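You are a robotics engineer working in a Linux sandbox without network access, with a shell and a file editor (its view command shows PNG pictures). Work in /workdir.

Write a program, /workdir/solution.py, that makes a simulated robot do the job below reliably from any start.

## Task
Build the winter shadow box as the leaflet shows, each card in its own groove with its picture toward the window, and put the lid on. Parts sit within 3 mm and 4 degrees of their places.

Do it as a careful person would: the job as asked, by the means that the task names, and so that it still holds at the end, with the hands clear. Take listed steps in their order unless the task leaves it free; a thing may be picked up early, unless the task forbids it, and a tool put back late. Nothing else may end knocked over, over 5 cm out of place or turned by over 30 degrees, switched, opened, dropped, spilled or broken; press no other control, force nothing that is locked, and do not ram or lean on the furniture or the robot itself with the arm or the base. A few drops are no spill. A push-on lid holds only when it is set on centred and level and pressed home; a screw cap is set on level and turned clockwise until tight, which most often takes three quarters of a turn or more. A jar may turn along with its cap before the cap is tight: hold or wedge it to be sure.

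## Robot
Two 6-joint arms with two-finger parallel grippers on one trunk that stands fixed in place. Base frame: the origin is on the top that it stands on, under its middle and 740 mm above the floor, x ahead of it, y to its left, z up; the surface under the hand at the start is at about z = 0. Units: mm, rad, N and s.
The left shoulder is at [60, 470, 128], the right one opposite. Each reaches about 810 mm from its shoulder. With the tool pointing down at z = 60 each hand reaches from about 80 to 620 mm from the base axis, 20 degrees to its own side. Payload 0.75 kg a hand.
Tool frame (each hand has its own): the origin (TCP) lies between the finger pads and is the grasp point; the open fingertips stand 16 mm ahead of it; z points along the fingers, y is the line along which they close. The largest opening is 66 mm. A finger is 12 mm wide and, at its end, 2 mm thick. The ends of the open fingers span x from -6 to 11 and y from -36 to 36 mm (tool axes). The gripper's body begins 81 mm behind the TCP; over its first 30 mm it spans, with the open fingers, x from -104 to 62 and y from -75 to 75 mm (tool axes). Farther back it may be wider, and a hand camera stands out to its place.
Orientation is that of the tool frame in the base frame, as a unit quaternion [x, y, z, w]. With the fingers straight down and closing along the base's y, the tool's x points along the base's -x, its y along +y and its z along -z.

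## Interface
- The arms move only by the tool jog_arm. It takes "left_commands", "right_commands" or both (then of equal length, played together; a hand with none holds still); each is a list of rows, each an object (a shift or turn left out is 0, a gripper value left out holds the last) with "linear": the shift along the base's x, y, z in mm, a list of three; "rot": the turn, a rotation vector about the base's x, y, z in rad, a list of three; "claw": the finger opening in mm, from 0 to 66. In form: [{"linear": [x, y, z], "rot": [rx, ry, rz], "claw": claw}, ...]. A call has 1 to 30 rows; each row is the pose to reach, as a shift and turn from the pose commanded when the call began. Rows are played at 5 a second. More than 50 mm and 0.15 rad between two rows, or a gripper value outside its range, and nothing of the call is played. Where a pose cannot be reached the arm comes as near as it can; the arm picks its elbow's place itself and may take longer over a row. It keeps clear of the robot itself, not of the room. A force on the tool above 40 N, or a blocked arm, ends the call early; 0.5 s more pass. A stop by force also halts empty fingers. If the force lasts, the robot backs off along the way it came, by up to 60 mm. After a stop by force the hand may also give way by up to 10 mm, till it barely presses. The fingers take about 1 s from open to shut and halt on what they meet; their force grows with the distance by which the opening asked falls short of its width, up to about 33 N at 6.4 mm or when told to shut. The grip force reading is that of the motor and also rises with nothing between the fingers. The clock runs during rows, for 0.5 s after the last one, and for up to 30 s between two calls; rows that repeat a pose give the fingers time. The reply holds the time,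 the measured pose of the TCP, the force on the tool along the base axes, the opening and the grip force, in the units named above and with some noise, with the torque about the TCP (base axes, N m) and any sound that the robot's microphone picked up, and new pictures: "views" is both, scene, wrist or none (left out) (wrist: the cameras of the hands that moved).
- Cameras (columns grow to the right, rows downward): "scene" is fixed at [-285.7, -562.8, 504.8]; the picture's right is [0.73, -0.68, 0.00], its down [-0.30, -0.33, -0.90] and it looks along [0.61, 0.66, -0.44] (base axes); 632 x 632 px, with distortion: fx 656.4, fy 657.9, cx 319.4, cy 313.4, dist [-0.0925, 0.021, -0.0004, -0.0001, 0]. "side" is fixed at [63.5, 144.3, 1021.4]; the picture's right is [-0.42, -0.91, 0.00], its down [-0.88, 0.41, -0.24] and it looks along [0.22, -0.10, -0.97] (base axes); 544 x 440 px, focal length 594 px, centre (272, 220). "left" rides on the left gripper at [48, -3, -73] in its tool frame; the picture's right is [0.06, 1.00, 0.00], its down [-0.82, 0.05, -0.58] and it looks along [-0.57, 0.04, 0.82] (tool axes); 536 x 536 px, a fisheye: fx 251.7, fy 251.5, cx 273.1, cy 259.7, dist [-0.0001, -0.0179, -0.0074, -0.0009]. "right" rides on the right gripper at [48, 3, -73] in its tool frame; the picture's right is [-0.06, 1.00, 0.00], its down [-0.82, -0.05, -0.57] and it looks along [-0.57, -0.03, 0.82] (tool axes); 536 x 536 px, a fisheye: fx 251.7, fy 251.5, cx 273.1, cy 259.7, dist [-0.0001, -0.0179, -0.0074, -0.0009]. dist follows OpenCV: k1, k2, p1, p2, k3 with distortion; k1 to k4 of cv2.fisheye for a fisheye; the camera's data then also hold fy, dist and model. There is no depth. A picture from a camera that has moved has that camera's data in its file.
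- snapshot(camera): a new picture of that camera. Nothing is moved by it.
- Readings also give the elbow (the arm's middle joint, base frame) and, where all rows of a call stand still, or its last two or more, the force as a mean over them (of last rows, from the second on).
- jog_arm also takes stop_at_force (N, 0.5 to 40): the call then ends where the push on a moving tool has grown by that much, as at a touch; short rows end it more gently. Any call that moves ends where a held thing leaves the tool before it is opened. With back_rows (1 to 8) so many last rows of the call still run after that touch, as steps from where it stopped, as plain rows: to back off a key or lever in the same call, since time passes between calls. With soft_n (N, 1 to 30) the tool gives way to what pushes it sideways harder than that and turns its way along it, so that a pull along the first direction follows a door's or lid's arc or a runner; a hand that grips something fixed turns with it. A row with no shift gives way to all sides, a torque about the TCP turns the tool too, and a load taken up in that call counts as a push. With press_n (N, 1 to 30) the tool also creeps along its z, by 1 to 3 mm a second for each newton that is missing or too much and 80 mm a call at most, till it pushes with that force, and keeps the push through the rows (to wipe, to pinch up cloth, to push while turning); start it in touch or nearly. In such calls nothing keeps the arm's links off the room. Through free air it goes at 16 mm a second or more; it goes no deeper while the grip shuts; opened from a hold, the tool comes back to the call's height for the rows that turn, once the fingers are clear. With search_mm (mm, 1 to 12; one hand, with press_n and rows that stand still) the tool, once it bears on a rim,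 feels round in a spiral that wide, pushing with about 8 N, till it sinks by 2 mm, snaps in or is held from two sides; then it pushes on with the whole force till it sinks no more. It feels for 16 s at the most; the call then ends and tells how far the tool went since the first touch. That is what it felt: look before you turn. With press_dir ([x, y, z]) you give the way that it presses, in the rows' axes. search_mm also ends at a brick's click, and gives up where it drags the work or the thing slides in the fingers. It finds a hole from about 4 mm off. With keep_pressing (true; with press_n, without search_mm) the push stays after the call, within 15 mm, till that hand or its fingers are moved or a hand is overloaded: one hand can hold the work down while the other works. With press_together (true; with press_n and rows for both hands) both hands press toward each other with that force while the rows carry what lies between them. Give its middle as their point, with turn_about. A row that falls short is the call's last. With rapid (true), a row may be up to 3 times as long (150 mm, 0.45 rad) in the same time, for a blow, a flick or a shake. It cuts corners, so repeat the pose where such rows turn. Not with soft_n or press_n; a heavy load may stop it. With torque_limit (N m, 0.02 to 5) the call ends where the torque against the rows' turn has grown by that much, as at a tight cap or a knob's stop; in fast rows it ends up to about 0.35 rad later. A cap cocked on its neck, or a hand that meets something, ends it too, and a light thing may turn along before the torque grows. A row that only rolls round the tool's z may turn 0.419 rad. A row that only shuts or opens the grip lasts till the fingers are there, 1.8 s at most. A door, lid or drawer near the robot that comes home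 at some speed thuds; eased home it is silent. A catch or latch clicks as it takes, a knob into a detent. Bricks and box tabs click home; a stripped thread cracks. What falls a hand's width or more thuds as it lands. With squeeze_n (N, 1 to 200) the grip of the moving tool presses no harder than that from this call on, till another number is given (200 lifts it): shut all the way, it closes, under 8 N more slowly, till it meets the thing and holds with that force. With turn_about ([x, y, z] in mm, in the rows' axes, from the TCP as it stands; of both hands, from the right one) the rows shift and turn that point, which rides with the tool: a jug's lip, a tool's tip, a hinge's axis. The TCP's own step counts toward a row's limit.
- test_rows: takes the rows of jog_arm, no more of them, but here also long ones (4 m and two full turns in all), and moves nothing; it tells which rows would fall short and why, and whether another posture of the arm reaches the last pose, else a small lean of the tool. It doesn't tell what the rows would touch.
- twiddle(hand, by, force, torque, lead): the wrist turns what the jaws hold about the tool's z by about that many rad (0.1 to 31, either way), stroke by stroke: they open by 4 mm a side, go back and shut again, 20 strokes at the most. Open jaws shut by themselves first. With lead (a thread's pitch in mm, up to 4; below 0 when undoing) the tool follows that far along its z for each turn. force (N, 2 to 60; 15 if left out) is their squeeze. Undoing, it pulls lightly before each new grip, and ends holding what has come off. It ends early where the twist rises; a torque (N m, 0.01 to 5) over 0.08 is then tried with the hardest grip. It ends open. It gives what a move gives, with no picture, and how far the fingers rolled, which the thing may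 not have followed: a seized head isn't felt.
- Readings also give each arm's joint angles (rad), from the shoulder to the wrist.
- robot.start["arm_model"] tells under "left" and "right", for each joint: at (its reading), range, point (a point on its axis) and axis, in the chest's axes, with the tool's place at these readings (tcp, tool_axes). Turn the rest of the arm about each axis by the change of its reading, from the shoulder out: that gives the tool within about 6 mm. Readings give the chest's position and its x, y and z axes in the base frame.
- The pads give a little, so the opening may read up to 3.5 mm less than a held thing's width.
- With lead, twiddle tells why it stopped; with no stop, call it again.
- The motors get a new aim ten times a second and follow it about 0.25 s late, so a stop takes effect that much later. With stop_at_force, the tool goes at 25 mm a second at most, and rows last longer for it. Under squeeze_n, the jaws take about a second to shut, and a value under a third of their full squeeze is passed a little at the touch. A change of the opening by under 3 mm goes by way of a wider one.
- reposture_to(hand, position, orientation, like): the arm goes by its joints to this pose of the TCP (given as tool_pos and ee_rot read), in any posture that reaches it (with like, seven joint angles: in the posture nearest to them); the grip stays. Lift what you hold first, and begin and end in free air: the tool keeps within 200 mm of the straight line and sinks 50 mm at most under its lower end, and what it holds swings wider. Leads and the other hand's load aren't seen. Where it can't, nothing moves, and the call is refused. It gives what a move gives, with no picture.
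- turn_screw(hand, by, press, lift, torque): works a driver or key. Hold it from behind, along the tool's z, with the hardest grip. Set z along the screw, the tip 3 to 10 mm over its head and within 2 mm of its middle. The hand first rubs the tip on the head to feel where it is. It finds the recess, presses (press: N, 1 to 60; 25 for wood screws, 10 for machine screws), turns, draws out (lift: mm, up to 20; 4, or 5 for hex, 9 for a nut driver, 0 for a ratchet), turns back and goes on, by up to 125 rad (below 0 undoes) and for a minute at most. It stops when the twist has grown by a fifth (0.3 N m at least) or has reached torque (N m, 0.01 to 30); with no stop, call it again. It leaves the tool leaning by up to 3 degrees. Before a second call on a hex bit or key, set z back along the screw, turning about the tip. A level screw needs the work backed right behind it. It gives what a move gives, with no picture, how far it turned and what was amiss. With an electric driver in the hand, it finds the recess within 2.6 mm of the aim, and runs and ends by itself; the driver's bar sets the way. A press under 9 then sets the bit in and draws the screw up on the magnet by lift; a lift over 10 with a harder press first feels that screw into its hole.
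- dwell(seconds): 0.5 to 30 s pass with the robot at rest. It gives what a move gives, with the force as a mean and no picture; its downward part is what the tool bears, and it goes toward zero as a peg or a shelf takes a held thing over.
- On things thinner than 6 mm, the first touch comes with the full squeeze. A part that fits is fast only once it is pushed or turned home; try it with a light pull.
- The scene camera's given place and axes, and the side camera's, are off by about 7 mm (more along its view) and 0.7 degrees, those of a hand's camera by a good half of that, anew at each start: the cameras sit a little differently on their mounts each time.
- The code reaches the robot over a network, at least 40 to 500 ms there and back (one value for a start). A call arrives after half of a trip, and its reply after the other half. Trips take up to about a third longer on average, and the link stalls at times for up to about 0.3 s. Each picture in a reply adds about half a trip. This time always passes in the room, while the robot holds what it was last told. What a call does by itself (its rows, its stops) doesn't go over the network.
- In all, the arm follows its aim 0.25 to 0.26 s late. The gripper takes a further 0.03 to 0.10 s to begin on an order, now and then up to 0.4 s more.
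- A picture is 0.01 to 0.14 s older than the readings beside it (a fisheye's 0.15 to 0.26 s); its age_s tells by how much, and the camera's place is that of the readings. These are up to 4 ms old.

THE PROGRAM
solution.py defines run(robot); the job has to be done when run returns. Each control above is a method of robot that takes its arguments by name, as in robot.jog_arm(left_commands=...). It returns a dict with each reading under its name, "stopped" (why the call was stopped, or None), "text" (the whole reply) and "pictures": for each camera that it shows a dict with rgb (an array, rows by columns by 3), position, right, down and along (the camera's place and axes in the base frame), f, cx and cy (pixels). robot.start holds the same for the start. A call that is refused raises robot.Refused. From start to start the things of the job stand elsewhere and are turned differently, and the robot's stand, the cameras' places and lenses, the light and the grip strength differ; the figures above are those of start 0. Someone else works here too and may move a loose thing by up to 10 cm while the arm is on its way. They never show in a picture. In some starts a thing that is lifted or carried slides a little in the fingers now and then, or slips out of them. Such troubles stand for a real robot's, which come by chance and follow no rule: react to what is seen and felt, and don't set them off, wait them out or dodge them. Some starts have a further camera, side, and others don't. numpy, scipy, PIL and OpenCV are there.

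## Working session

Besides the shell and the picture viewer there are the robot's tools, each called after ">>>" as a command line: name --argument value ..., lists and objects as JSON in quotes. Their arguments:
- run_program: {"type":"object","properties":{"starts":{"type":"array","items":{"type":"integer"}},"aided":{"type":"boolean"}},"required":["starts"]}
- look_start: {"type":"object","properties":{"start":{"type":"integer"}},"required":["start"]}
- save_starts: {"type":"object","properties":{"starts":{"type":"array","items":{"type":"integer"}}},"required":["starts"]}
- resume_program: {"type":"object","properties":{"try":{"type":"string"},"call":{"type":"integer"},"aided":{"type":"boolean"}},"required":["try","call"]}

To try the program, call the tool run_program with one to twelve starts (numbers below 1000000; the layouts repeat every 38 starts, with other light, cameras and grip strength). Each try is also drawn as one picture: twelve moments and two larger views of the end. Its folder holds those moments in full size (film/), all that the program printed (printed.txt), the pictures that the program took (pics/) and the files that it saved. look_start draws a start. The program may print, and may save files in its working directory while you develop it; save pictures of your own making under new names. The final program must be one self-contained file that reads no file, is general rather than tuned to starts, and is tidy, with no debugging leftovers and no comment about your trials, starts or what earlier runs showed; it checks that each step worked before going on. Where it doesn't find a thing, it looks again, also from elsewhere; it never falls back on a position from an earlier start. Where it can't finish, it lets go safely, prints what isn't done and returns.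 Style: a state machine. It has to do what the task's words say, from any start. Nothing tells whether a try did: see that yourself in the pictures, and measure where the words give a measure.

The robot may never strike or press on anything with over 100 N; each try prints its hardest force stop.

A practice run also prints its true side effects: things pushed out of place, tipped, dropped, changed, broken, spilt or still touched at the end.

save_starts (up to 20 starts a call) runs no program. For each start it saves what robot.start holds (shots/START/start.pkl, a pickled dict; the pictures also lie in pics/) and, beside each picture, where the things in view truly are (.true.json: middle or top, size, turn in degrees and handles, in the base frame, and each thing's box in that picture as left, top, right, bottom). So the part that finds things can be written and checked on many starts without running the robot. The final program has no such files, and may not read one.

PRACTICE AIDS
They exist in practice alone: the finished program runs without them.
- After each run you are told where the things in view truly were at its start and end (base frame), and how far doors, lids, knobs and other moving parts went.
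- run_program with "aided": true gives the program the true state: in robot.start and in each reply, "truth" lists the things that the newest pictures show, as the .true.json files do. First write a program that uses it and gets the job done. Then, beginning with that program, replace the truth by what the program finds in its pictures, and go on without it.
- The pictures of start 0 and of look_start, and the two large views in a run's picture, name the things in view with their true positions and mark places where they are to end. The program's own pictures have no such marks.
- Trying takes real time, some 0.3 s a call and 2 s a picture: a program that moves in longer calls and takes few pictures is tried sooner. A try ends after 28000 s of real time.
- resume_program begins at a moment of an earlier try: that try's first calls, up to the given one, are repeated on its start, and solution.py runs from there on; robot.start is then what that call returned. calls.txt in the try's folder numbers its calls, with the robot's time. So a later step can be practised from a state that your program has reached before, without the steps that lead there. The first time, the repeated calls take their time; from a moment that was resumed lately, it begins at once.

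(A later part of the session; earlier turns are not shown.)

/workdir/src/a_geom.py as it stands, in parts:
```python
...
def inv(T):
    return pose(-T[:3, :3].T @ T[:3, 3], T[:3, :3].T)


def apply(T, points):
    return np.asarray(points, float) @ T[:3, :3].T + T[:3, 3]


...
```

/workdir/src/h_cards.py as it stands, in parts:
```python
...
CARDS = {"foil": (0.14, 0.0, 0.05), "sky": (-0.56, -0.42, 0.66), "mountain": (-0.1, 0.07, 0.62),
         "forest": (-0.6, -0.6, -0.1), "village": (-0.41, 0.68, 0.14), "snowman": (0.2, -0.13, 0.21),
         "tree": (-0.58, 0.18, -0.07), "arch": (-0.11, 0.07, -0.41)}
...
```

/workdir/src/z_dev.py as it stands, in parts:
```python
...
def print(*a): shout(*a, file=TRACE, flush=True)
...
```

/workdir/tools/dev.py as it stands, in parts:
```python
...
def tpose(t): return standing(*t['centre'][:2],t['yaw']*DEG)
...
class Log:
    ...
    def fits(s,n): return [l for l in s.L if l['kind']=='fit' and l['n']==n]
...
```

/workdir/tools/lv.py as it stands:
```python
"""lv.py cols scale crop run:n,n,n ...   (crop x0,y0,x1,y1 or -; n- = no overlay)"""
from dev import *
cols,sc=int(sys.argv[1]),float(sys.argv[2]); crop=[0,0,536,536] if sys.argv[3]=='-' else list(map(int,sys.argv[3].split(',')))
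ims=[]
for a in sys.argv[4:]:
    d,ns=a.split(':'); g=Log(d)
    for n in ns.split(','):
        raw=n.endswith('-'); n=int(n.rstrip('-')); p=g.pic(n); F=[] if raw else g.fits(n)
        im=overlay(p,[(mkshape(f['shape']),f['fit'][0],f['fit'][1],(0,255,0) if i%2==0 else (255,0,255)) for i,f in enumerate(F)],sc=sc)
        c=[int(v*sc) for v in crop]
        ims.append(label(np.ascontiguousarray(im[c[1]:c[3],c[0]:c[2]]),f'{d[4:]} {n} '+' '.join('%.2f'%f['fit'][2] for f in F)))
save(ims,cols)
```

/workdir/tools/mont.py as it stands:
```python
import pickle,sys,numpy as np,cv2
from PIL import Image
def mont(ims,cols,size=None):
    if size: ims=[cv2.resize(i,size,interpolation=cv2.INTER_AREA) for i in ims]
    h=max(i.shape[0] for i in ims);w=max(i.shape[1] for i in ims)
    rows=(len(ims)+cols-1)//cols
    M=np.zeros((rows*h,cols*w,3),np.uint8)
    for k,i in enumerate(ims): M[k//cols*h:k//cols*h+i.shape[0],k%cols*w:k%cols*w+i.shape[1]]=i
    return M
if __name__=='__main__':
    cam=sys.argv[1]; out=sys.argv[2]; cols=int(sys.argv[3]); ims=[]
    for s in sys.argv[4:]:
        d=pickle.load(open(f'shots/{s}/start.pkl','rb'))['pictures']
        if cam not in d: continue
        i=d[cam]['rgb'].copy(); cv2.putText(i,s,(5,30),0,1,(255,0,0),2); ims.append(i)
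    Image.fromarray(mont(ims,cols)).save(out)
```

View /workdir/v/a.png

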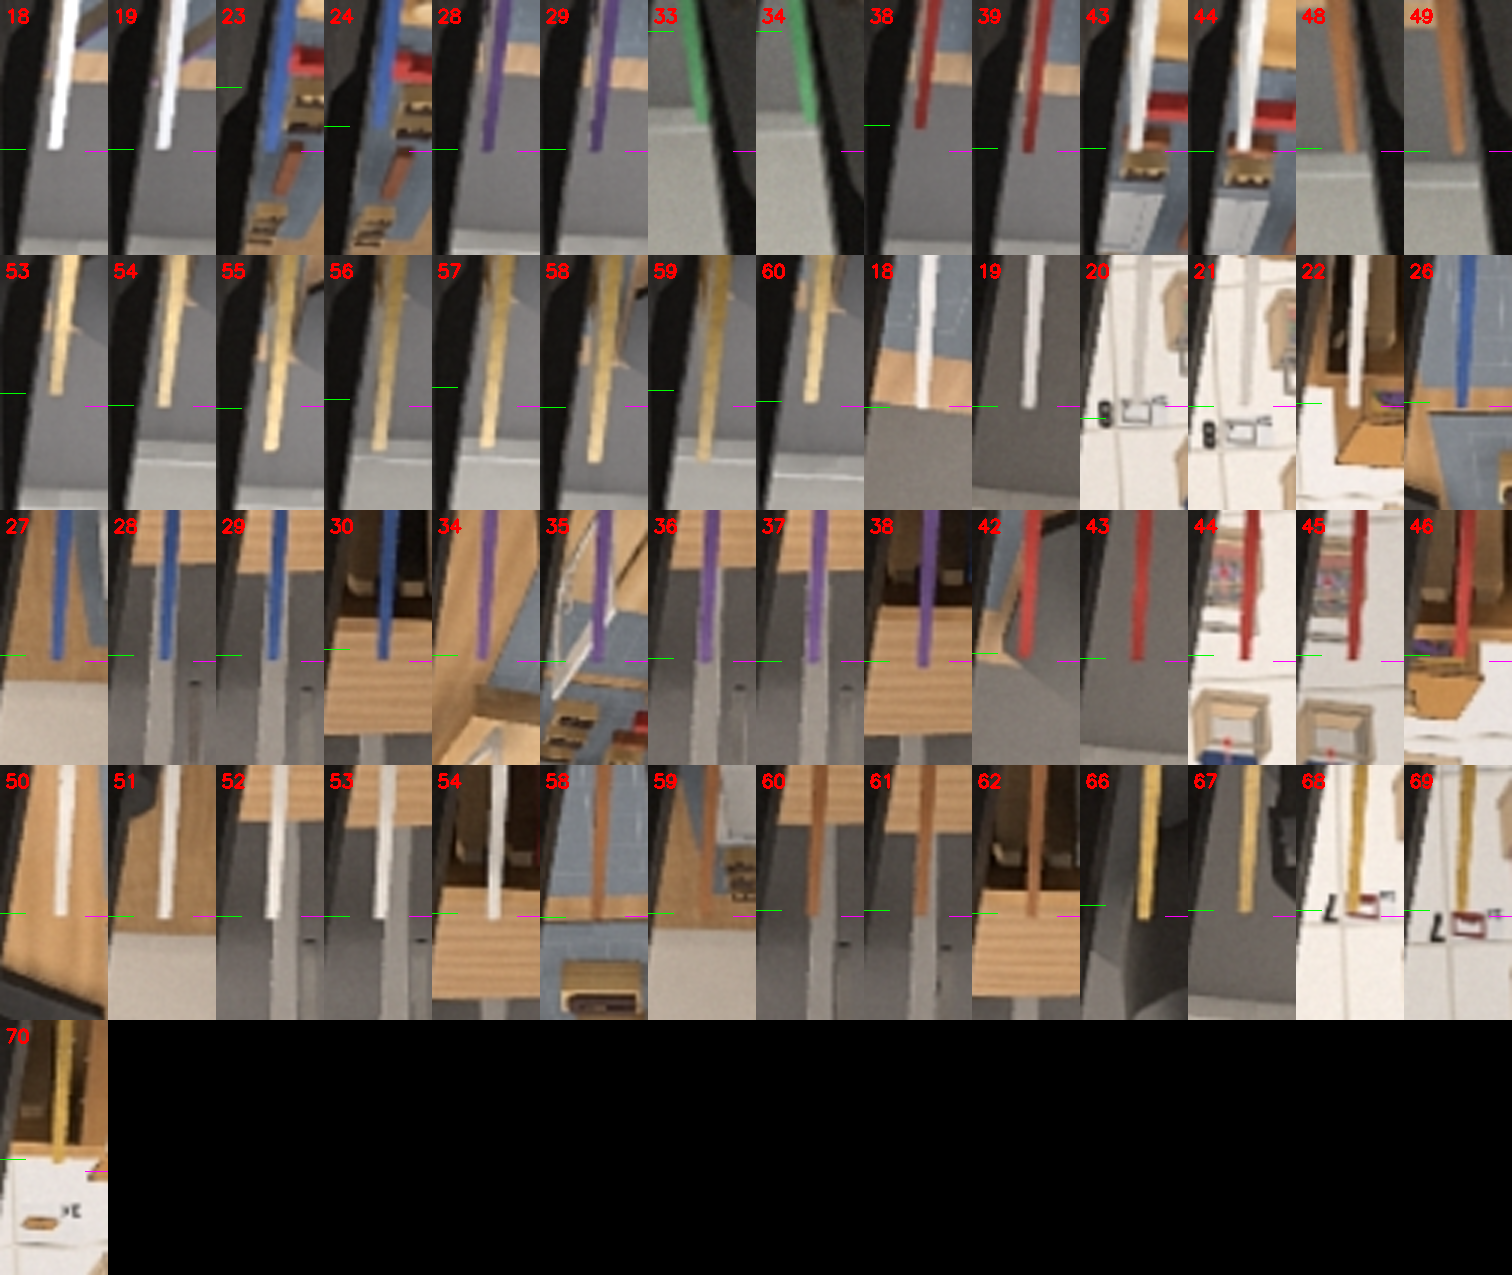

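```bash
cd /workdir/tools; cat > sl.py <<'E'
from dev import *
g=Log(sys.argv[1]); names=list(CARDS)
for n,l in g.pics.items():
    if l.get('load') is None or not l['truth'] or n>int(sys.argv[2]): continue
    F=[f for f in g.fits(n) if f['name']=='case']
    tr={t['name']:t for t in l['truth']}
    if not F or 'shadow box case' not in tr: continue
    c=max((t for k,t in tr.items() if k.endswith('card')),key=lambda t:t['centre'][2])
    W=tpose(tr['shadow box case']); E=inv(F[0]['pose'])@l['tool']@l['load']
    print(n,c['name'],'true',apply(inv(W),c['centre']).round(1),c['tilt'],c['foot_top_z'],'believed',apply(E,(0,0,52.5)).round(1),round(np.degrees(np.arccos(E[2,2])),1))
E
python3 sl.py 015_start2 56
```

```text
18 foil card true [  3.   37.9 207. ] 4 [150.0, 264.0] believed [  2.7  37.6 208.5] 4.0
19 foil card true [  0.   39.1 195. ] 4 [138.0, 252.0] believed [  0.9  38.7 196.6] 4.0
23 sky card true [ -2.5  29.2 209. ] 4 [152.0, 266.0] believed [ -2.3  29.3 210. ] 4.1
24 sky card true [  0.5  28.  190. ] 3 [134.0, 245.0] believed [ -0.5  27.7 195.8] 3.5
28 mountain card true [  3.7  12.8 211. ] 4 [154.0, 268.0] believed [  4.5  13.  211. ] 4.0
29 mountain card true [  0.8  16.  196. ] 4 [139.0, 253.0] believed [  1.2  16.7 196.4] 3.8
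33 forest card true [  7.4   6.6 208. ] 1 [154.0, 262.0] believed [  4.4   5.5 210.7] 4.1
34 forest card true [  3.4   6.8 194. ] 1 [140.0, 247.0] believed [  1.4   6.5 198. ] 3.9
38 village card true [  5.6  -8.3 207. ] 1 [153.0, 261.0] believed [  4.6  -8.9 210.5] 3.7
39 village card true [ -0.3  -5.  196. ] 3 [140.0, 253.0] believed [  0.6  -5.6 196. ] 4.0
43 snowman card true [ -3.9 -16.8 207. ] 4 [151.0, 264.0] believed [ -3.  -16.5 208.3] 3.7
44 snowman card true [ -0.8 -16.  196. ] 4 [139.0, 253.0] believed [ -1.1 -17.  196.5] 3.7
48 tree card true [  2.6 -26.2 213. ] 4 [156.0, 270.0] believed [  3.6 -27.4 213.2] 4.5
49 tree card true [  1.5 -28.1 201. ] 4 [145.0, 258.0] believed [  2.3 -29.1 201.5] 4.0
53 arch card true [  4.6 -41.2 208. ] 4 [151.0, 265.0] believed [  4.1 -41.  211. ] 3.9
54 arch card true [ -2.3 -37.9 192. ] 9 [130.0, 254.0] believed [  2.1 -38.3 197.1] 3.8
56 arch card true [ -6.4 -38.8 203. ] 16 [135.0, 272.0] believed [  2.2 -38.4 203.2] 4.0
```

```bash
cd /workdir/tools; python3 lv.py 4 1.3 120,40,420,340 015_start2:20-,25-,30-,35-,40-,45-,50-,31
```

```text
(no output)
```

View /workdir/v/a.png

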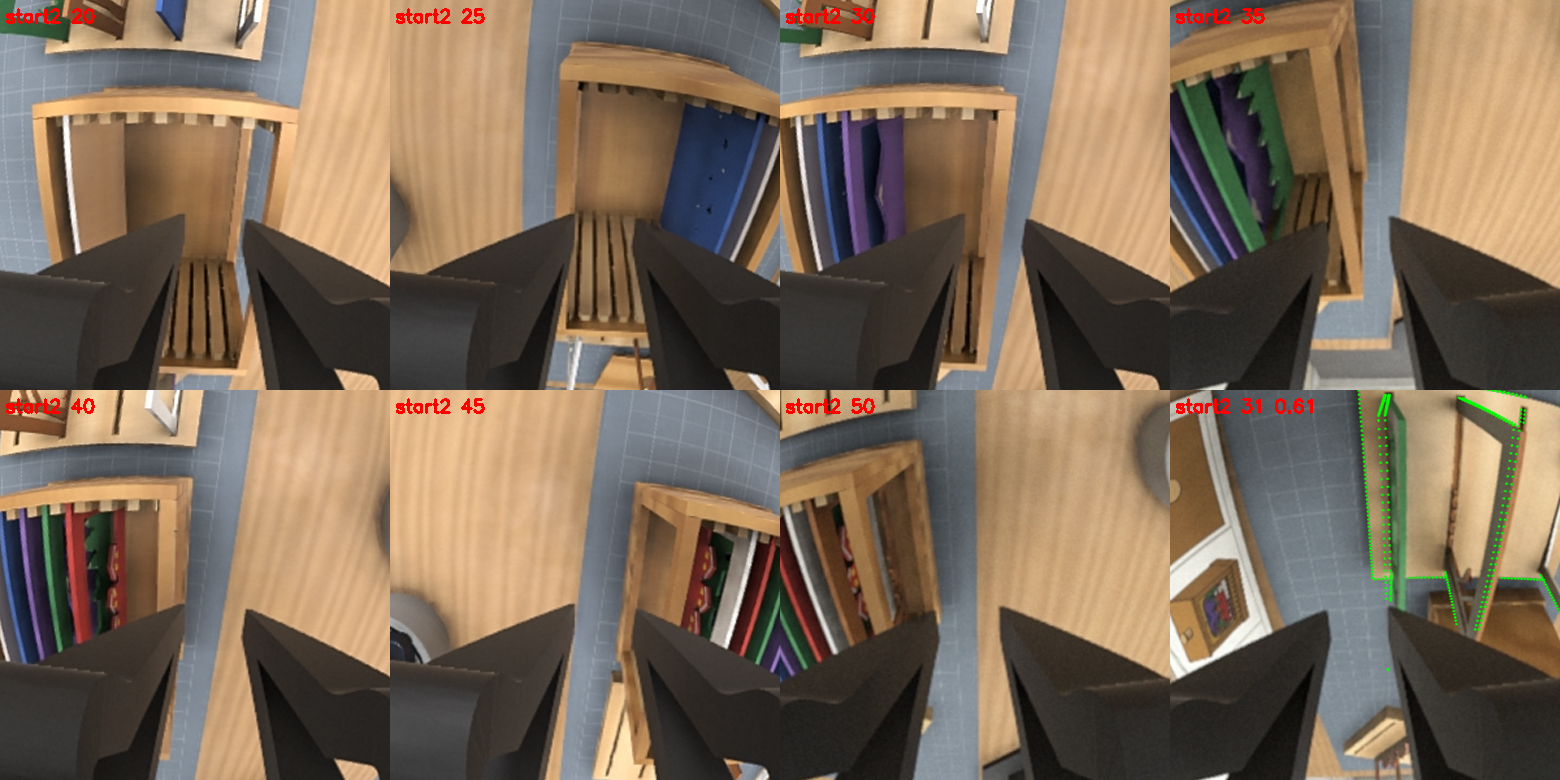

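```bash
cd /workdir && ls && ls src tools runs && wc -l src/*.py tools/*.py
```

```text
exp
pics
runs
shots
solution.py
src
src_old1
start0
tools
v
runs:
003_start2
004_start2
005_start2
006_start0
006_start12
006_start2
007_start1
007_start24
007_start3
008_start1
008_start24
008_start3
009_start1
009_start3
010_start1
010_start5
011_start5
012_start5
013_start1
014_start2
015_start2

src:
a_geom.py
b_vision.py
c_shapes.py
d_chain.py
e_belief.py
f_arm.py
g_room.py
h_cards.py
i_plan.py
j_job.py
z_dev.py

tools:
arm.py
base0.py
base1.py
build.py
c1.py
c2.py
c3.py
c4.py
cv.py
dev.py
f1.py
f2.py
f3.py
f4.py
f5.py
fc.py
fct.py
feas.py
g1.py
g2.py
g3.py
g4.py
g5.py
geo.py
h1.py
hand1.py
hand1t.py
hand2t.py
kin.py
l1.py
l2.py
l3.py
l4.py
lv.py
m1.py
m2.py
m3.py
m4.py
m5.py
mont.py
p1.py
p2.py
p3.py
p4.py
show.py
sl.py
summ.py
summ2.py
t1.py
t2.py
t3.py
t4.py
t5.py
t6.py
t7.py
t8.py
t9.py
    93 src/a_geom.py
   287 src/b_vision.py
   108 src/c_shapes.py
    79 src/d_chain.py
   129 src/e_belief.py
   176 src/f_arm.py
   246 src/g_room.py
    97 src/h_cards.py
   127 src/i_plan.py
   366 src/j_job.py
    49 src/z_dev.py
    25 tools/arm.py
    34 tools/base0.py
    63 tools/base1.py
     7 tools/build.py
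     9 tools/c1.py
    16 tools/c2.py
    14 tools/c3.py
    19 tools/c4.py
    40 tools/cv.py
    32 tools/dev.py
    27 tools/f1.py
    52 tools/f2.py
    22 tools/f3.py
    11 tools/f4.py
    48 tools/f5.py
    21 tools/fc.py
    15 tools/fct.py
    22 tools/feas.py
    34 tools/g1.py
    18 tools/g2.py
    20 tools/g3.py
    11 tools/g4.py
    27 tools/g5.py
    65 tools/geo.py
    11 tools/h1.py
    40 tools/hand1.py
    11 tools/hand1t.py
    17 tools/hand2t.py
    19 tools/kin.py
    11 tools/l1.py
     7 tools/l2.py
    32 tools/l3.py
    19 tools/l4.py
    12 tools/lv.py
     5 tools/m1.py
    26 tools/m2.py
    27 tools/m3.py
    17 tools/m4.py
    11 tools/m5.py
    16 tools/mont.py
    29 tools/p1.py
    15 tools/p2.py
    17 tools/p3.py
    21 tools/p4.py
    13 tools/show.py
    10 tools/sl.py
    10 tools/summ.py
    15 tools/summ2.py
    11 tools/t1.py
    19 tools/t2.py
    33 tools/t3.py
    10 tools/t4.py
    23 tools/t5.py
    12 tools/t6.py
    16 tools/t7.py
    17 tools/t8.py
    30 tools/t9.py
  2991 total
```

```bash
cd /workdir && cat src/a_geom.py src/b_vision.py src/c_shapes.py
```

```text
from collections import namedtuple

import cv2
import numpy as np
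from scipy.optimize import linear_sum_assignment
from scipy.spatial.transform import Rotation
from scipy.special import ndtr

X, Y, Z = np.eye(3)
DEG = np.pi / 180


# ------------------------------------------------------------------ poses (4 x 4, mm)

def pose(p=(0, 0, 0), R=None):
    T = np.eye(4)
    T[:3, 3] = p
    if R is not None:
        T[:3, :3] = R
    return T


def turn(rotvec):
    return pose(R=cv2.Rodrigues(np.array(rotvec, float))[0])


def inv(T):
    return pose(-T[:3, :3].T @ T[:3, 3], T[:3, :3].T)


def apply(T, points):
    return np.asarray(points, float) @ T[:3, :3].T + T[:3, 3]


def from_six(v):
    """Pose from a shift and a rotation vector."""
    return pose(v[:3]) @ turn(v[3:6])


def to_six(T):
    return np.r_[T[:3, 3], Rotation.from_matrix(T[:3, :3]).as_rotvec()]


def gap(T, goal):
    """Shift and turn, along the base axes, that take T to goal."""
    return np.r_[goal[:3, 3] - T[:3, 3], Rotation.from_matrix(goal[:3, :3] @ T[:3, :3].T).as_rotvec()]


def shifted(T, six):
    return pose(T[:3, 3] + six[:3], (turn(six[3:]) @ T)[:3, :3])


def between(T, goal, part):
    return shifted(T, part * gap(T, goal))


def raised(T, height):
    return pose(height * Z) @ T


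def about(point, rotvec):
    """A turn about a point."""
    return pose(point) @ turn(rotvec) @ pose(-np.asarray(point, float))


def adjoint(T):
    """Takes a small shift and turn in T's own axes to the axes that T is given in."""
    A = np.kron(np.eye(2), T[:3, :3])
    A[:3, 3:] = np.cross(T[:3, 3], T[:3, :3].T).T
    return A


def standing(x, y, yaw, z=0.0):
    return pose((x, y, z)) @ turn(yaw * Z)


def yaw_of(T):
    return np.arctan2(T[1, 0], T[0, 0])


def nearest_rotation(M):
    u, _, vt = np.linalg.svd(np.asarray(M, float))
    return u @ vt


def unit(v):
    return v / (np.linalg.norm(v, axis=-1, keepdims=True) + 1e-12)



def grid(*ticks):
    """All combinations of the ticks, one to a row."""
    return np.array(np.meshgrid(*ticks, indexing="ij")).reshape(len(ticks), -1).T

# ------------------------------------------------------------------ pictures and edge fitting

class Picture:
    """A hand camera's picture with its lens, and a mask of the part that shows the room."""

    def __init__(self, data):
        self.rgb = np.asarray(data["rgb"])
        self.focal = np.array([data["f"], data.get("fy", data["f"])], float)
        self.centre = np.array([data["cx"], data["cy"]], float)
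        self.dist = np.asarray(data["dist"], float)
        axes = np.array([data["right"], data["down"], data["along"]], float).T
        self.read_pose = pose(data["position"], nearest_rotation(axes))
        self.log = np.log(cv2.GaussianBlur(self.rgb.astype(np.float32), (0, 0), 0.7) + 25)
        rows, cols = np.indices(self.rgb.shape[:2])
        height, width = rows.shape
        self.lit = np.hypot(rows - height / 2, cols - width / 2) < 0.5 * min(rows.shape) - 12
        self.lit &= np.hypot(rows - self.centre[1], cols - self.centre[0]) < 0.5 * min(rows.shape) - 8
        self.free = self.lit

    def leave_out(self, outlines):
        """Takes polygons, given in the camera's frame, out of the free part of the picture."""
        covered = np.zeros(self.lit.shape, np.uint8)
        for corners in outlines:
            ends = np.roll(corners, -1, axis=0)
            dense = np.linspace(corners, ends, 30, axis=1).reshape(-1, 3)
            cv2.fillPoly(covered, [np.round(self.project(dense)).astype(np.int32)], 1)
        self.free = self.lit & (cv2.dilate(covered, np.ones((9, 9), np.uint8)) == 0)

    def project(self, points):
        """Pixels of points given in the camera's frame."""
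        radius = np.hypot(points[..., 0], points[..., 1]) + 1e-9
        angle = np.minimum(np.arctan2(radius, points[..., 2]), 1.35)
        k, a2 = self.dist, angle * angle
        scale = angle * (1 + a2 * (k[0] + a2 * (k[1] + a2 * (k[2] + a2 * k[3])))) / radius
        return points[..., :2] * scale[..., None] * self.focal + self.centre

    def inside(self, mask, uv):
        col = np.clip(np.round(uv[..., 0]).astype(int), 0, mask.shape[1] - 1)
        row = np.clip(np.round(uv[..., 1]).astype(int), 0, mask.shape[0] - 1)
        return mask[row, col]

    @staticmethod
    def sample(image, uv):
        uv = uv.astype(np.float32)
        return cv2.remap(image, uv[..., 0], uv[..., 1], cv2.INTER_LINEAR, borderMode=cv2.BORDER_REPLICATE)

    def slopes(self, uv, normal, reach, step=0.5):
        """Change of log colour per pixel along each normal, within reach of uv."""
        offsets = np.arange(-reach - step, reach + 1.5 * step, step)
        line = uv[:, None] + offsets[None, :, None] * normal[:, None]
        along = normal[:, None, ::-1] * [0.8, -0.8]
        ahead, behind = line + 0.6 * normal[:, None], line - 0.6 * normal[:, None]
        change = sum(self.sample(self.log, ahead + s * along) - self.sample(self.log, behind + s * along)
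                     for s in (-1, 1))
        return offsets, change / 2.4


Edge = namedtuple("Edge", "a b bright tag mode facing", defaults=(None, "", None, None))
Fit = namedtuple("Fit", "pose modes score support information")


class Shape:
    """Straight edges of a thing, the boxes that may hide them, and ways in which it may deform.

    An edge's `bright` points to its brighter side where that is known. Its `mode` maps
    points to their shifts per unit of each deformation. With `facing` it shows only from that side.
    """

    def __init__(self, edges, boxes=(), mode_spread=(), spacing=3.0):
        self.edges, self.mode_spread = edges, np.array(mode_spread, float)
        self.boxes = np.array(boxes, float).reshape(-1, 2, 3)
        points, along, bright, tags, modes, index = [], [], [], [], [], []
        for i, edge in enumerate(edges):
            a, span = np.array(edge.a, float), np.subtract(edge.b, edge.a)
            count = max(1, int(round(np.linalg.norm(span) / spacing)))
            run = a + np.outer((np.arange(count) + 0.5) / count, span)
            points.append(run)
            along += [span / count] * count
            bright += [np.zeros(3) if edge.bright is None else edge.bright] * count
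            tags += [edge.tag] * count
            index += [i] * count
            modes.append(edge.mode(run) if edge.mode else np.zeros((count, len(self.mode_spread), 3)))
        self.points, self.modes = np.concatenate(points), np.concatenate(modes)
        self.along, self.bright = np.array(along, float), np.array(bright, float)
        self.tags, self.index = np.array(tags), np.array(index)
        self.facing = np.array([np.zeros(3) if e.facing is None else e.facing for e in edges])[self.index]

    def bent(self, modes):
        return self.points + np.einsum("nkj,k->nj", self.modes, modes)


def hidden(points, eye, boxes, skin=0.2):
    """Which points lie behind one of the axis-parallel boxes, seen from eye."""
    if not len(boxes):
        return np.zeros(len(points), bool)
    ray = eye - points
    ray = np.where(np.abs(ray) < 1e-9, 1e-9, ray)[:, None]
    near, far = (boxes[None, :, 0] + skin - points[:, None]) / ray, (boxes[None, :, 1] - skin - points[:, None]) / ray
    enter, leave = np.minimum(near, far).max(2), np.maximum(near, far).min(2)
    return ((enter < leave) & (leave > 0) & (enter < 1)).any(1)


Sight = namedtuple("Sight", "index uv normal sign weight")


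def sight(pic, shape, T, modes, blockers=()):
    """Where the visible edge points of a shape at pose T (camera frame) fall in the picture."""
    points = shape.bent(modes)
    seen = apply(T, points)
    uv = pic.project(seen)
    ok = pic.inside(pic.free, uv)
    ok &= (unit(inv(T)[:3, 3] - points) * shape.facing).sum(1) > -0.06
    ok[ok] = ~hidden(shape.points[ok], inv(T)[:3, 3], shape.boxes)
    for frame, boxes in blockers:
        ok[ok] = ~hidden(apply(inv(frame), seen[ok]), inv(frame)[:3, 3], boxes)
    index = np.nonzero(ok)[0]
    seen, uv = seen[index], uv[index]
    tangent = (pic.project(seen + 0.1 * shape.along[index] @ T[:3, :3].T) - uv) * 10
    normal = unit(tangent)[:, ::-1] * [1, -1]
    sign = ((pic.project(seen + 0.1 * shape.bright[index] @ T[:3, :3].T) - uv) * normal).sum(1) * 10
    sign = np.where(np.abs(sign) > 0.15, np.sign(sign), 0)
    return Sight(index, uv, normal, sign, np.minimum(np.linalg.norm(tangent, axis=1) / 3, 1.5))


def edge_strength(pic, view, reach):
    offsets, slope = pic.slopes(view.uv, view.normal, reach)
    strength = np.sqrt((slope ** 2).mean(2) + 2 * slope.var(2))
    wrong_way = view.sign[:, None] * slope.mean(2) < 0
    return offsets, np.where(wrong_way, 0, strength)


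def edge_peaks(pic, view, reach):
    """Sub-pixel offsets and trust (0 to 1) of all edges that cross each point's normal."""
    offsets, strength = edge_strength(pic, view, reach)
    left, mid, right = strength[:, :-2], strength[:, 1:-1], strength[:, 2:]
    peak = (mid > left) & (mid >= right) & (mid > 0.012)
    fine = np.clip(0.25 * (left - right) / np.minimum(left - 2 * mid + right, -1e-9), -0.25, 0.25)
    return offsets[1:-1] + fine, np.where(peak, mid ** 2 / (mid ** 2 + 0.035 ** 2), 0)


def image_jacobian(pic, shape, T, modes, view):
    """Pixels along the normals per shift and turn of the shape (own axes) and per deformation."""
    points = shape.bent(modes)[view.index]
    seen = apply(T, points)
    per_mm = np.stack([((pic.project(seen + 0.01 * T[:3, k]) - view.uv) * view.normal).sum(1) * 100
                       for k in range(3)], 1)
    return np.hstack([per_mm, np.cross(points, per_mm), np.einsum("nkj,nj->nk", shape.modes[view.index], per_mm)])


def assess(pic, shape, T, modes, blockers=()):
    """For each tag, how much of its edges is met in the picture and how much is in view."""
    view = sight(pic, shape, T, modes, blockers)
    if not len(view.index):
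        return {}
    found, trust = edge_peaks(pic, view, 1.5)
    match = (trust * np.exp(-0.5 * (found / 0.7) ** 2)).max(1) * view.weight
    tags = shape.tags[view.index]
    return {tag: np.array([match[tags == tag].sum(), view.weight[tags == tag].sum()]) for tag in set(tags)}


def evidence(support):
    return sum(met - 0.45 * shown for met, shown in support.values())


def fit_shape(pic, shape, start, modes, prior, reaches=(3, 2, 1.5), blockers=()):
    """Moves a shape from its start pose (camera frame) onto the picture's edges.

    prior is (pose, 6 x 6 information in that pose's own axes). The fit's information is
    what the edges alone tell about the pose.
    """
    T, count = start, len(shape.mode_spread)
    pull = np.zeros((6 + count, 6 + count))
    pull[:6, :6], pull[6:, 6:] = prior[1], np.diag(shape.mode_spread ** -2.0)
    for reach in reaches:
        view = sight(pic, shape, T, modes, blockers)
        if len(view.index) < 8:
            return Fit(T, modes, 0.0, {}, np.zeros((6, 6)))
        found, trust = edge_peaks(pic, view, reach)
        J = image_jacobian(pic, shape, T, modes, view)
        away, step = np.r_[to_six(inv(prior[0]) @ T), modes], np.zeros(6 + count)
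        for width in reach * np.array([0.7, 0.55, 0.45, 0.35, 0.3, 0.3]):
            liking = trust * np.exp(-0.5 * ((found - (J @ step)[:, None]) / width) ** 2)
            best = liking.argmax(1)[:, None]
            target = np.take_along_axis(found, best, 1)[:, 0]
            weight = np.take_along_axis(liking, best, 1)[:, 0] * view.weight / (0.5 + width) ** 2
            total = J.T @ (J * weight[:, None]) + pull
            step = np.linalg.solve(total, J.T @ (weight * target) - pull @ away)
        T, modes = T @ from_six(step), modes + step[6:]
    support = assess(pic, shape, T, modes, blockers)
    met, shown = sum(support.values(), np.zeros(2))
    return Fit(T, modes, met / (shown + 10), support, np.linalg.inv(np.linalg.inv(total)[:6, :6]) - prior[1])


def likely_poses(pic, shape, start, modes, covariance, blockers=(), keep=3):
    """Starts for a fit: poses and deformations near start under which many edges are met."""
    view = sight(pic, shape, start, modes, blockers)
    if len(view.index) < 8:
        return []
    J = image_jacobian(pic, shape, start, modes, view)
    root = np.zeros((J.shape[1],) * 2)
    root[:6, :6], root[6:, 6:] = np.linalg.cholesky(covariance), np.diag(shape.mode_spread)
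    wander = np.linalg.norm(J @ root, axis=1)
    reach = int(np.clip(2.5 * np.percentile(wander, 80), 4, 24))
    found, trust = edge_peaks(pic, view, reach)
    trust = (trust * view.weight[:, None]).astype(np.float32)
    dice, rows = np.random.default_rng(0), np.arange(len(J))
    tries = dice.normal(size=(1500, len(root)))
    for blur in (2.5, 1.8, 1.3, 1.0, 0.8):
        bell = np.exp(-0.5 * (np.arange(-14, 15) * 0.5 / blur) ** 2)
        table = np.pad(np.max([np.roll(trust, k - 14, 1) * b for k, b in enumerate(bell) if b > 0.05], 0), ((0, 0), (1, 1)))
        moves = (tries @ (J @ root).T).astype(np.float32)
        columns = np.clip(2 * (moves + reach) + 1.5, 0, table.shape[1] - 1).astype(int)
        worth = table[rows, columns].sum(1) / view.weight.sum() - 0.002 * (tries ** 2).sum(1)
        leaders = []
        for i in np.argsort(-worth)[:300]:
            if len(leaders) < 4 * keep and all(np.abs(moves[i] - moves[j]).mean() > 1.0 for j in leaders):
                leaders.append(i)
        narrow = np.linalg.inv((J @ root).T @ (J @ root) / (len(J) * (0.5 * blur) ** 2) + 4 * np.eye(len(root)))
        jitter = dice.normal(size=(len(leaders), 80, len(root))) @ np.linalg.cholesky(narrow).T
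        jitter[:, 0] = 0
        best, tries = tries[leaders], (tries[leaders][:, None] + jitter).reshape(-1, len(root))
    return [(start @ from_six(step), modes + step[6:]) for step in best[:keep] @ root.T]


def best_fit(pic, shape, start, modes, information, blockers=()):
    """The best of several fits within what information leaves open round start."""
    starts = [(start, modes)] + likely_poses(pic, shape, start, modes, np.linalg.inv(information), blockers)
    return max((fit_shape(pic, shape, T, bend, (start, information), blockers=blockers) for T, bend in starts),
               key=lambda fit: fit.score)


def spread(mm, degrees, about=(0, 0, 0)):
    """Information of a pose that is known to so many mm and degrees about a point of its own."""
    lever = np.eye(6)
    lever[:3, 3:] = np.cross(np.eye(3), about).T
    sigma = np.r_[np.broadcast_to(mm, 3), np.broadcast_to(degrees, 3) * DEG]
    return lever.T @ np.diag(sigma ** -2.0) @ lever


def sweep(pic, camera, level, centre, radius, yaws, keep=4, cell=2.5):
    """Poses on the table, within radius of centre, at which some level edges match best."""
    half = int((radius + 115) / cell)
    size, rim = 2 * half + 1, int(112 / cell)
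    ticks = (np.arange(size) - half) * cell
    east, north = np.meshgrid(ticks + centre[0], ticks + centre[1])
    layers = {}
    for height in {e.a[2] for e in level}:
        uv = pic.project(apply(inv(camera), np.dstack([east, north, np.full_like(east, height)])))
        flat = cv2.GaussianBlur(pic.sample(pic.log, uv), (0, 0), 0.8)
        layers[height] = np.dstack([flat, pic.inside(pic.free, uv).astype(np.float32)])
    found = []
    for yaw in yaws:
        warp = cv2.getRotationMatrix2D((half, half), yaw / DEG, 1.0)
        maps = {}
        for height, layer in layers.items():
            turned = cv2.warpAffine(layer, warp, (size, size))
            colour, free = np.ascontiguousarray(turned[..., :3]), turned[..., 3] > 0.99
            slope = [cv2.Sobel(colour, cv2.CV_32F, 1 - k, k, scale=0.125) for k in (0, 1)]
            grey = [cv2.transform(s, np.full((1, 3), 1 / 3, np.float32)) for s in slope]
            power = [3 * cv2.transform(s * s, np.full((1, 3), 1 / 3, np.float32)) - 2 * g * g
                     for s, g in zip(slope, grey)]
            for k in (0, 1):
                clear = np.maximum(power[k] - 3 * power[1 - k], 0) / (power[k] + 0.02 ** 2)
                for sign in (-1, 0, 1):
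                    answer = cv2.dilate(clear * (sign * grey[k] >= 0), np.ones((3, 3), np.uint8))
                    maps[height, k, sign] = np.cumsum(np.where(free, answer, np.float32(0.25)), axis=k)
        total, length = 0, 0
        for e in level:
            low, high = np.round(np.sort([e.a[:2], e.b[:2]], axis=0) / cell).astype(int)
            k = int(high[0] - low[0] > high[1] - low[1])
            sums = maps[e.a[2], k, 0 if e.bright is None else int(np.sign(e.bright[k]))]
            total = total + (sums[rim + high[1]:size - rim + high[1], rim + high[0]:size - rim + high[0]]
                             - sums[rim + low[1]:size - rim + low[1], rim + low[0]:size - rim + low[0]])
            length += (high - low).max()
        for _ in range(3):
            row, col = np.unravel_index(total.argmax(), total.shape)
            place = standing(*centre[:2], yaw) @ pose((ticks[rim + col], ticks[rim + row], 0))
            found.append((total[row, col] / length, place))
            total[max(row - 4, 0):row + 5, max(col - 4, 0):col + 5] = 0
    chosen = []
    for score, place in sorted(found, key=lambda item: -item[0]):
        if len(chosen) < keep and all(np.linalg.norm(gap(place, other) / [6, 6, 6, 1, 1, 7 * DEG]) > 1
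                                      for _, other in chosen):
            chosen.append((score, place))
    return chosen


# ------------------------------------------------------------------ the things of the job
# Case, racks and cards: x along the cards, -y the way the pictures and the window face, z up.

CARD_HALF, CARD_HEIGHT = 65.0, 105.0
CARD_BOX = ((-CARD_HALF, -1, 0), (CARD_HALF, 1, CARD_HEIGHT))
RIM, FLOOR, RIB_TOP = 134.0, 22.5, 127.2
WALL_IN, WALL_OUT = (65.5, 44.0), (71.5, 50.0)
GROOVES = 38.5 - 11.0 * np.arange(8)
RACK, SLOTS, SLOT_FLOOR, PIVOT = (73.0, 76.0, 20.0), (-60.0, -20.0, 20.0, 60.0), 8.0, 14.0
LID, KNOB, PLUG = (74.0, 53.0, 12.3), (12.8, 34.0), 7.0
LID_BOX = ((-LID[0], -LID[1], 0), LID)
FINGER = np.array([(-27.8, 7.28, -55), (-2.1, 0.04, 16), (7.44, 0.04, 16), (7.44, 2.37, 16), (13.15, 14.26, -12)])


def ring(half_x, half_y, z, tag, bright=0):
    """Edges of a level rectangle; bright is 1 where the outside is brighter, -1 the inside."""
    edges = []
    for s in (-1, 1):
        edges.append(Edge((s * half_x, -half_y, z), (s * half_x, half_y, z), bright * s * X if bright else None, tag))
        edges.append(Edge((-half_x, s * half_y, z), (half_x, s * half_y, z), bright * s * Y if bright else None, tag))
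    return edges


def case_shape(filled=0):
    """The case with cards in its first so many grooves."""
    (xi, yi), (xo, yo) = WALL_IN, WALL_OUT
    edges = ring(xo + 0.1, yo + 0.1, RIM, "rim") + ring(xi - 0.1, yi - 0.1, RIM, "rim", 1)
    edges += ring(74, 53, 0, "foot")
    edges += [Edge((-60, -yi, 125), (60, -yi, 125), None, "window"), Edge((-60, -yo, 125), (60, -yo, 125), None, "window"),
              Edge((-60, -53, 21), (60, -53, 21), None, "window")]
    boxes = [((-xo, yi, 0), (xo, yo, RIM)), ((-xo, -yo, 125), (xo, -yi, RIM)), ((-74, -53, 0), (74, 53, 21))]
    for s in (-1, 1):
        boxes.append(((min(s * xi, s * xo), -yo, 0), (max(s * xi, s * xo), yo, RIM)))
        edges += [Edge((s * xo, t * yo, 26), (s * xo, t * yo, 130), None, "corner") for t in (-1, 1)]
        for y in GROOVES[filled:]:
            edges += [Edge((s * 60.5, y + t * 1.5, 40), (s * 60.5, y + t * 1.5, 121), t * Y, "rib") for t in (-1, 1)]
    if filled:
        boxes.append(((-xi, GROOVES[filled - 1] - 1, FLOOR), (xi, yi, FLOOR + CARD_HEIGHT)))
    return Shape(edges, boxes)


def rack_shape(stocked):
    """A rack with cards in the slots that are stocked; the lean of each card is a deformation."""
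    (xr, yr, top), edges = RACK, []
    boxes = [((-xr, -yr, 0), (xr, yr, top))]
    for k, y in enumerate(SLOTS):
        def lean(points, k=k):
            shifts = np.zeros((len(points), len(SLOTS), 3))
            shifts[:, k, 1] = (points[:, 2] - PIVOT) / (SLOT_FLOOR + CARD_HEIGHT - PIVOT)
            return shifts

        high = SLOT_FLOOR + CARD_HEIGHT
        for s in (-1, 1):
            if stocked[k]:
                facing = Y if s < 0 else None
                edges.append(Edge((-CARD_HALF, y + s, high), (CARD_HALF, y + s, high), None, f"top{k}", lean, facing))
                edges += [Edge((t * CARD_HALF, y + s, top + 3), (t * CARD_HALF, y + s, high), None, "side", lean,
                               None if s > 0 else unit(Y - 0.2 * t * X)) for t in (-1, 1)]
            else:
                edges.append(Edge((-CARD_HALF, y + 1.3 * s, top), (CARD_HALF, y + 1.3 * s, top), s * Y, f"slot{k}"))
        if stocked[k]:
            boxes.append(((-CARD_HALF, y - 1, SLOT_FLOOR), (CARD_HALF, y + 1, high)))
    edges += ring(xr, yr, top, "block") + ring(xr, yr, 0, "foot")
    return Shape(edges, boxes, [3.0] * len(SLOTS))


def card_shape():
    x, top = CARD_HALF, CARD_HEIGHT
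    edges = []
    for s in (-1, 1):
        edges += [Edge((-x, s, z), (x, s, z), None, "long") for z in (0, top)]
        edges += [Edge((t * x, s, 0), (t * x, s, top), None, "short") for t in (-1, 1)]
    return Shape(edges, [CARD_BOX])


def lid_shape():
    (xl, yl, top), (radius, high) = LID, KNOB
    rim = [(radius * np.cos(a), radius * np.sin(a), high) for a in np.linspace(0, 2 * np.pi, 25)]
    edges = ring(xl, yl, top, "plate") + [Edge(a, b, None, "knob") for a, b in zip(rim, rim[1:])]
    return Shape(edges, [((-0.8 * radius, -0.8 * radius, top), (0.8 * radius, 0.8 * radius, high))], spacing=2.5)


def plate_shape():
    return Shape(ring(*LID, "plate"), spacing=2.0)


def finger_corners(width, side):
    """Tool frame: a finger's root, the two ends of its tip, and a point on its back."""
    return FINGER * [1, side, 1] + [0, side * width / 2, 0]


def finger_shape(width):
    edges = []
    for side in (-1, 1):
        root, tip, nose, nail, back = finger_corners(width, side)
        edges += [Edge(root, tip, -side * Y, "inner"), Edge(tip, nose, -side * Y, "tip"), Edge(nail, back, side * Y, "back")]
    return Shape(edges, spacing=1.2)


def gripper_outlines(width):
    """Polygons in the tool frame that cover the gripper as its camera sees it."""
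    outlines = [np.array([(-50, -300, -70), (-50, 300, -70), (-50, 300, -100), (-50, -300, -100)], float)]
    for side in (-1, 1):
        rest = np.array([(12, 29, -22), (16, 24, -28), (16, 300, -28), (-19, 300, -75), (-19, 1, -75)])
        outlines.append(np.vstack([finger_corners(width, side), rest * [1, side, 1] + [0, side * width / 2, 0]]))
    return outlines
```

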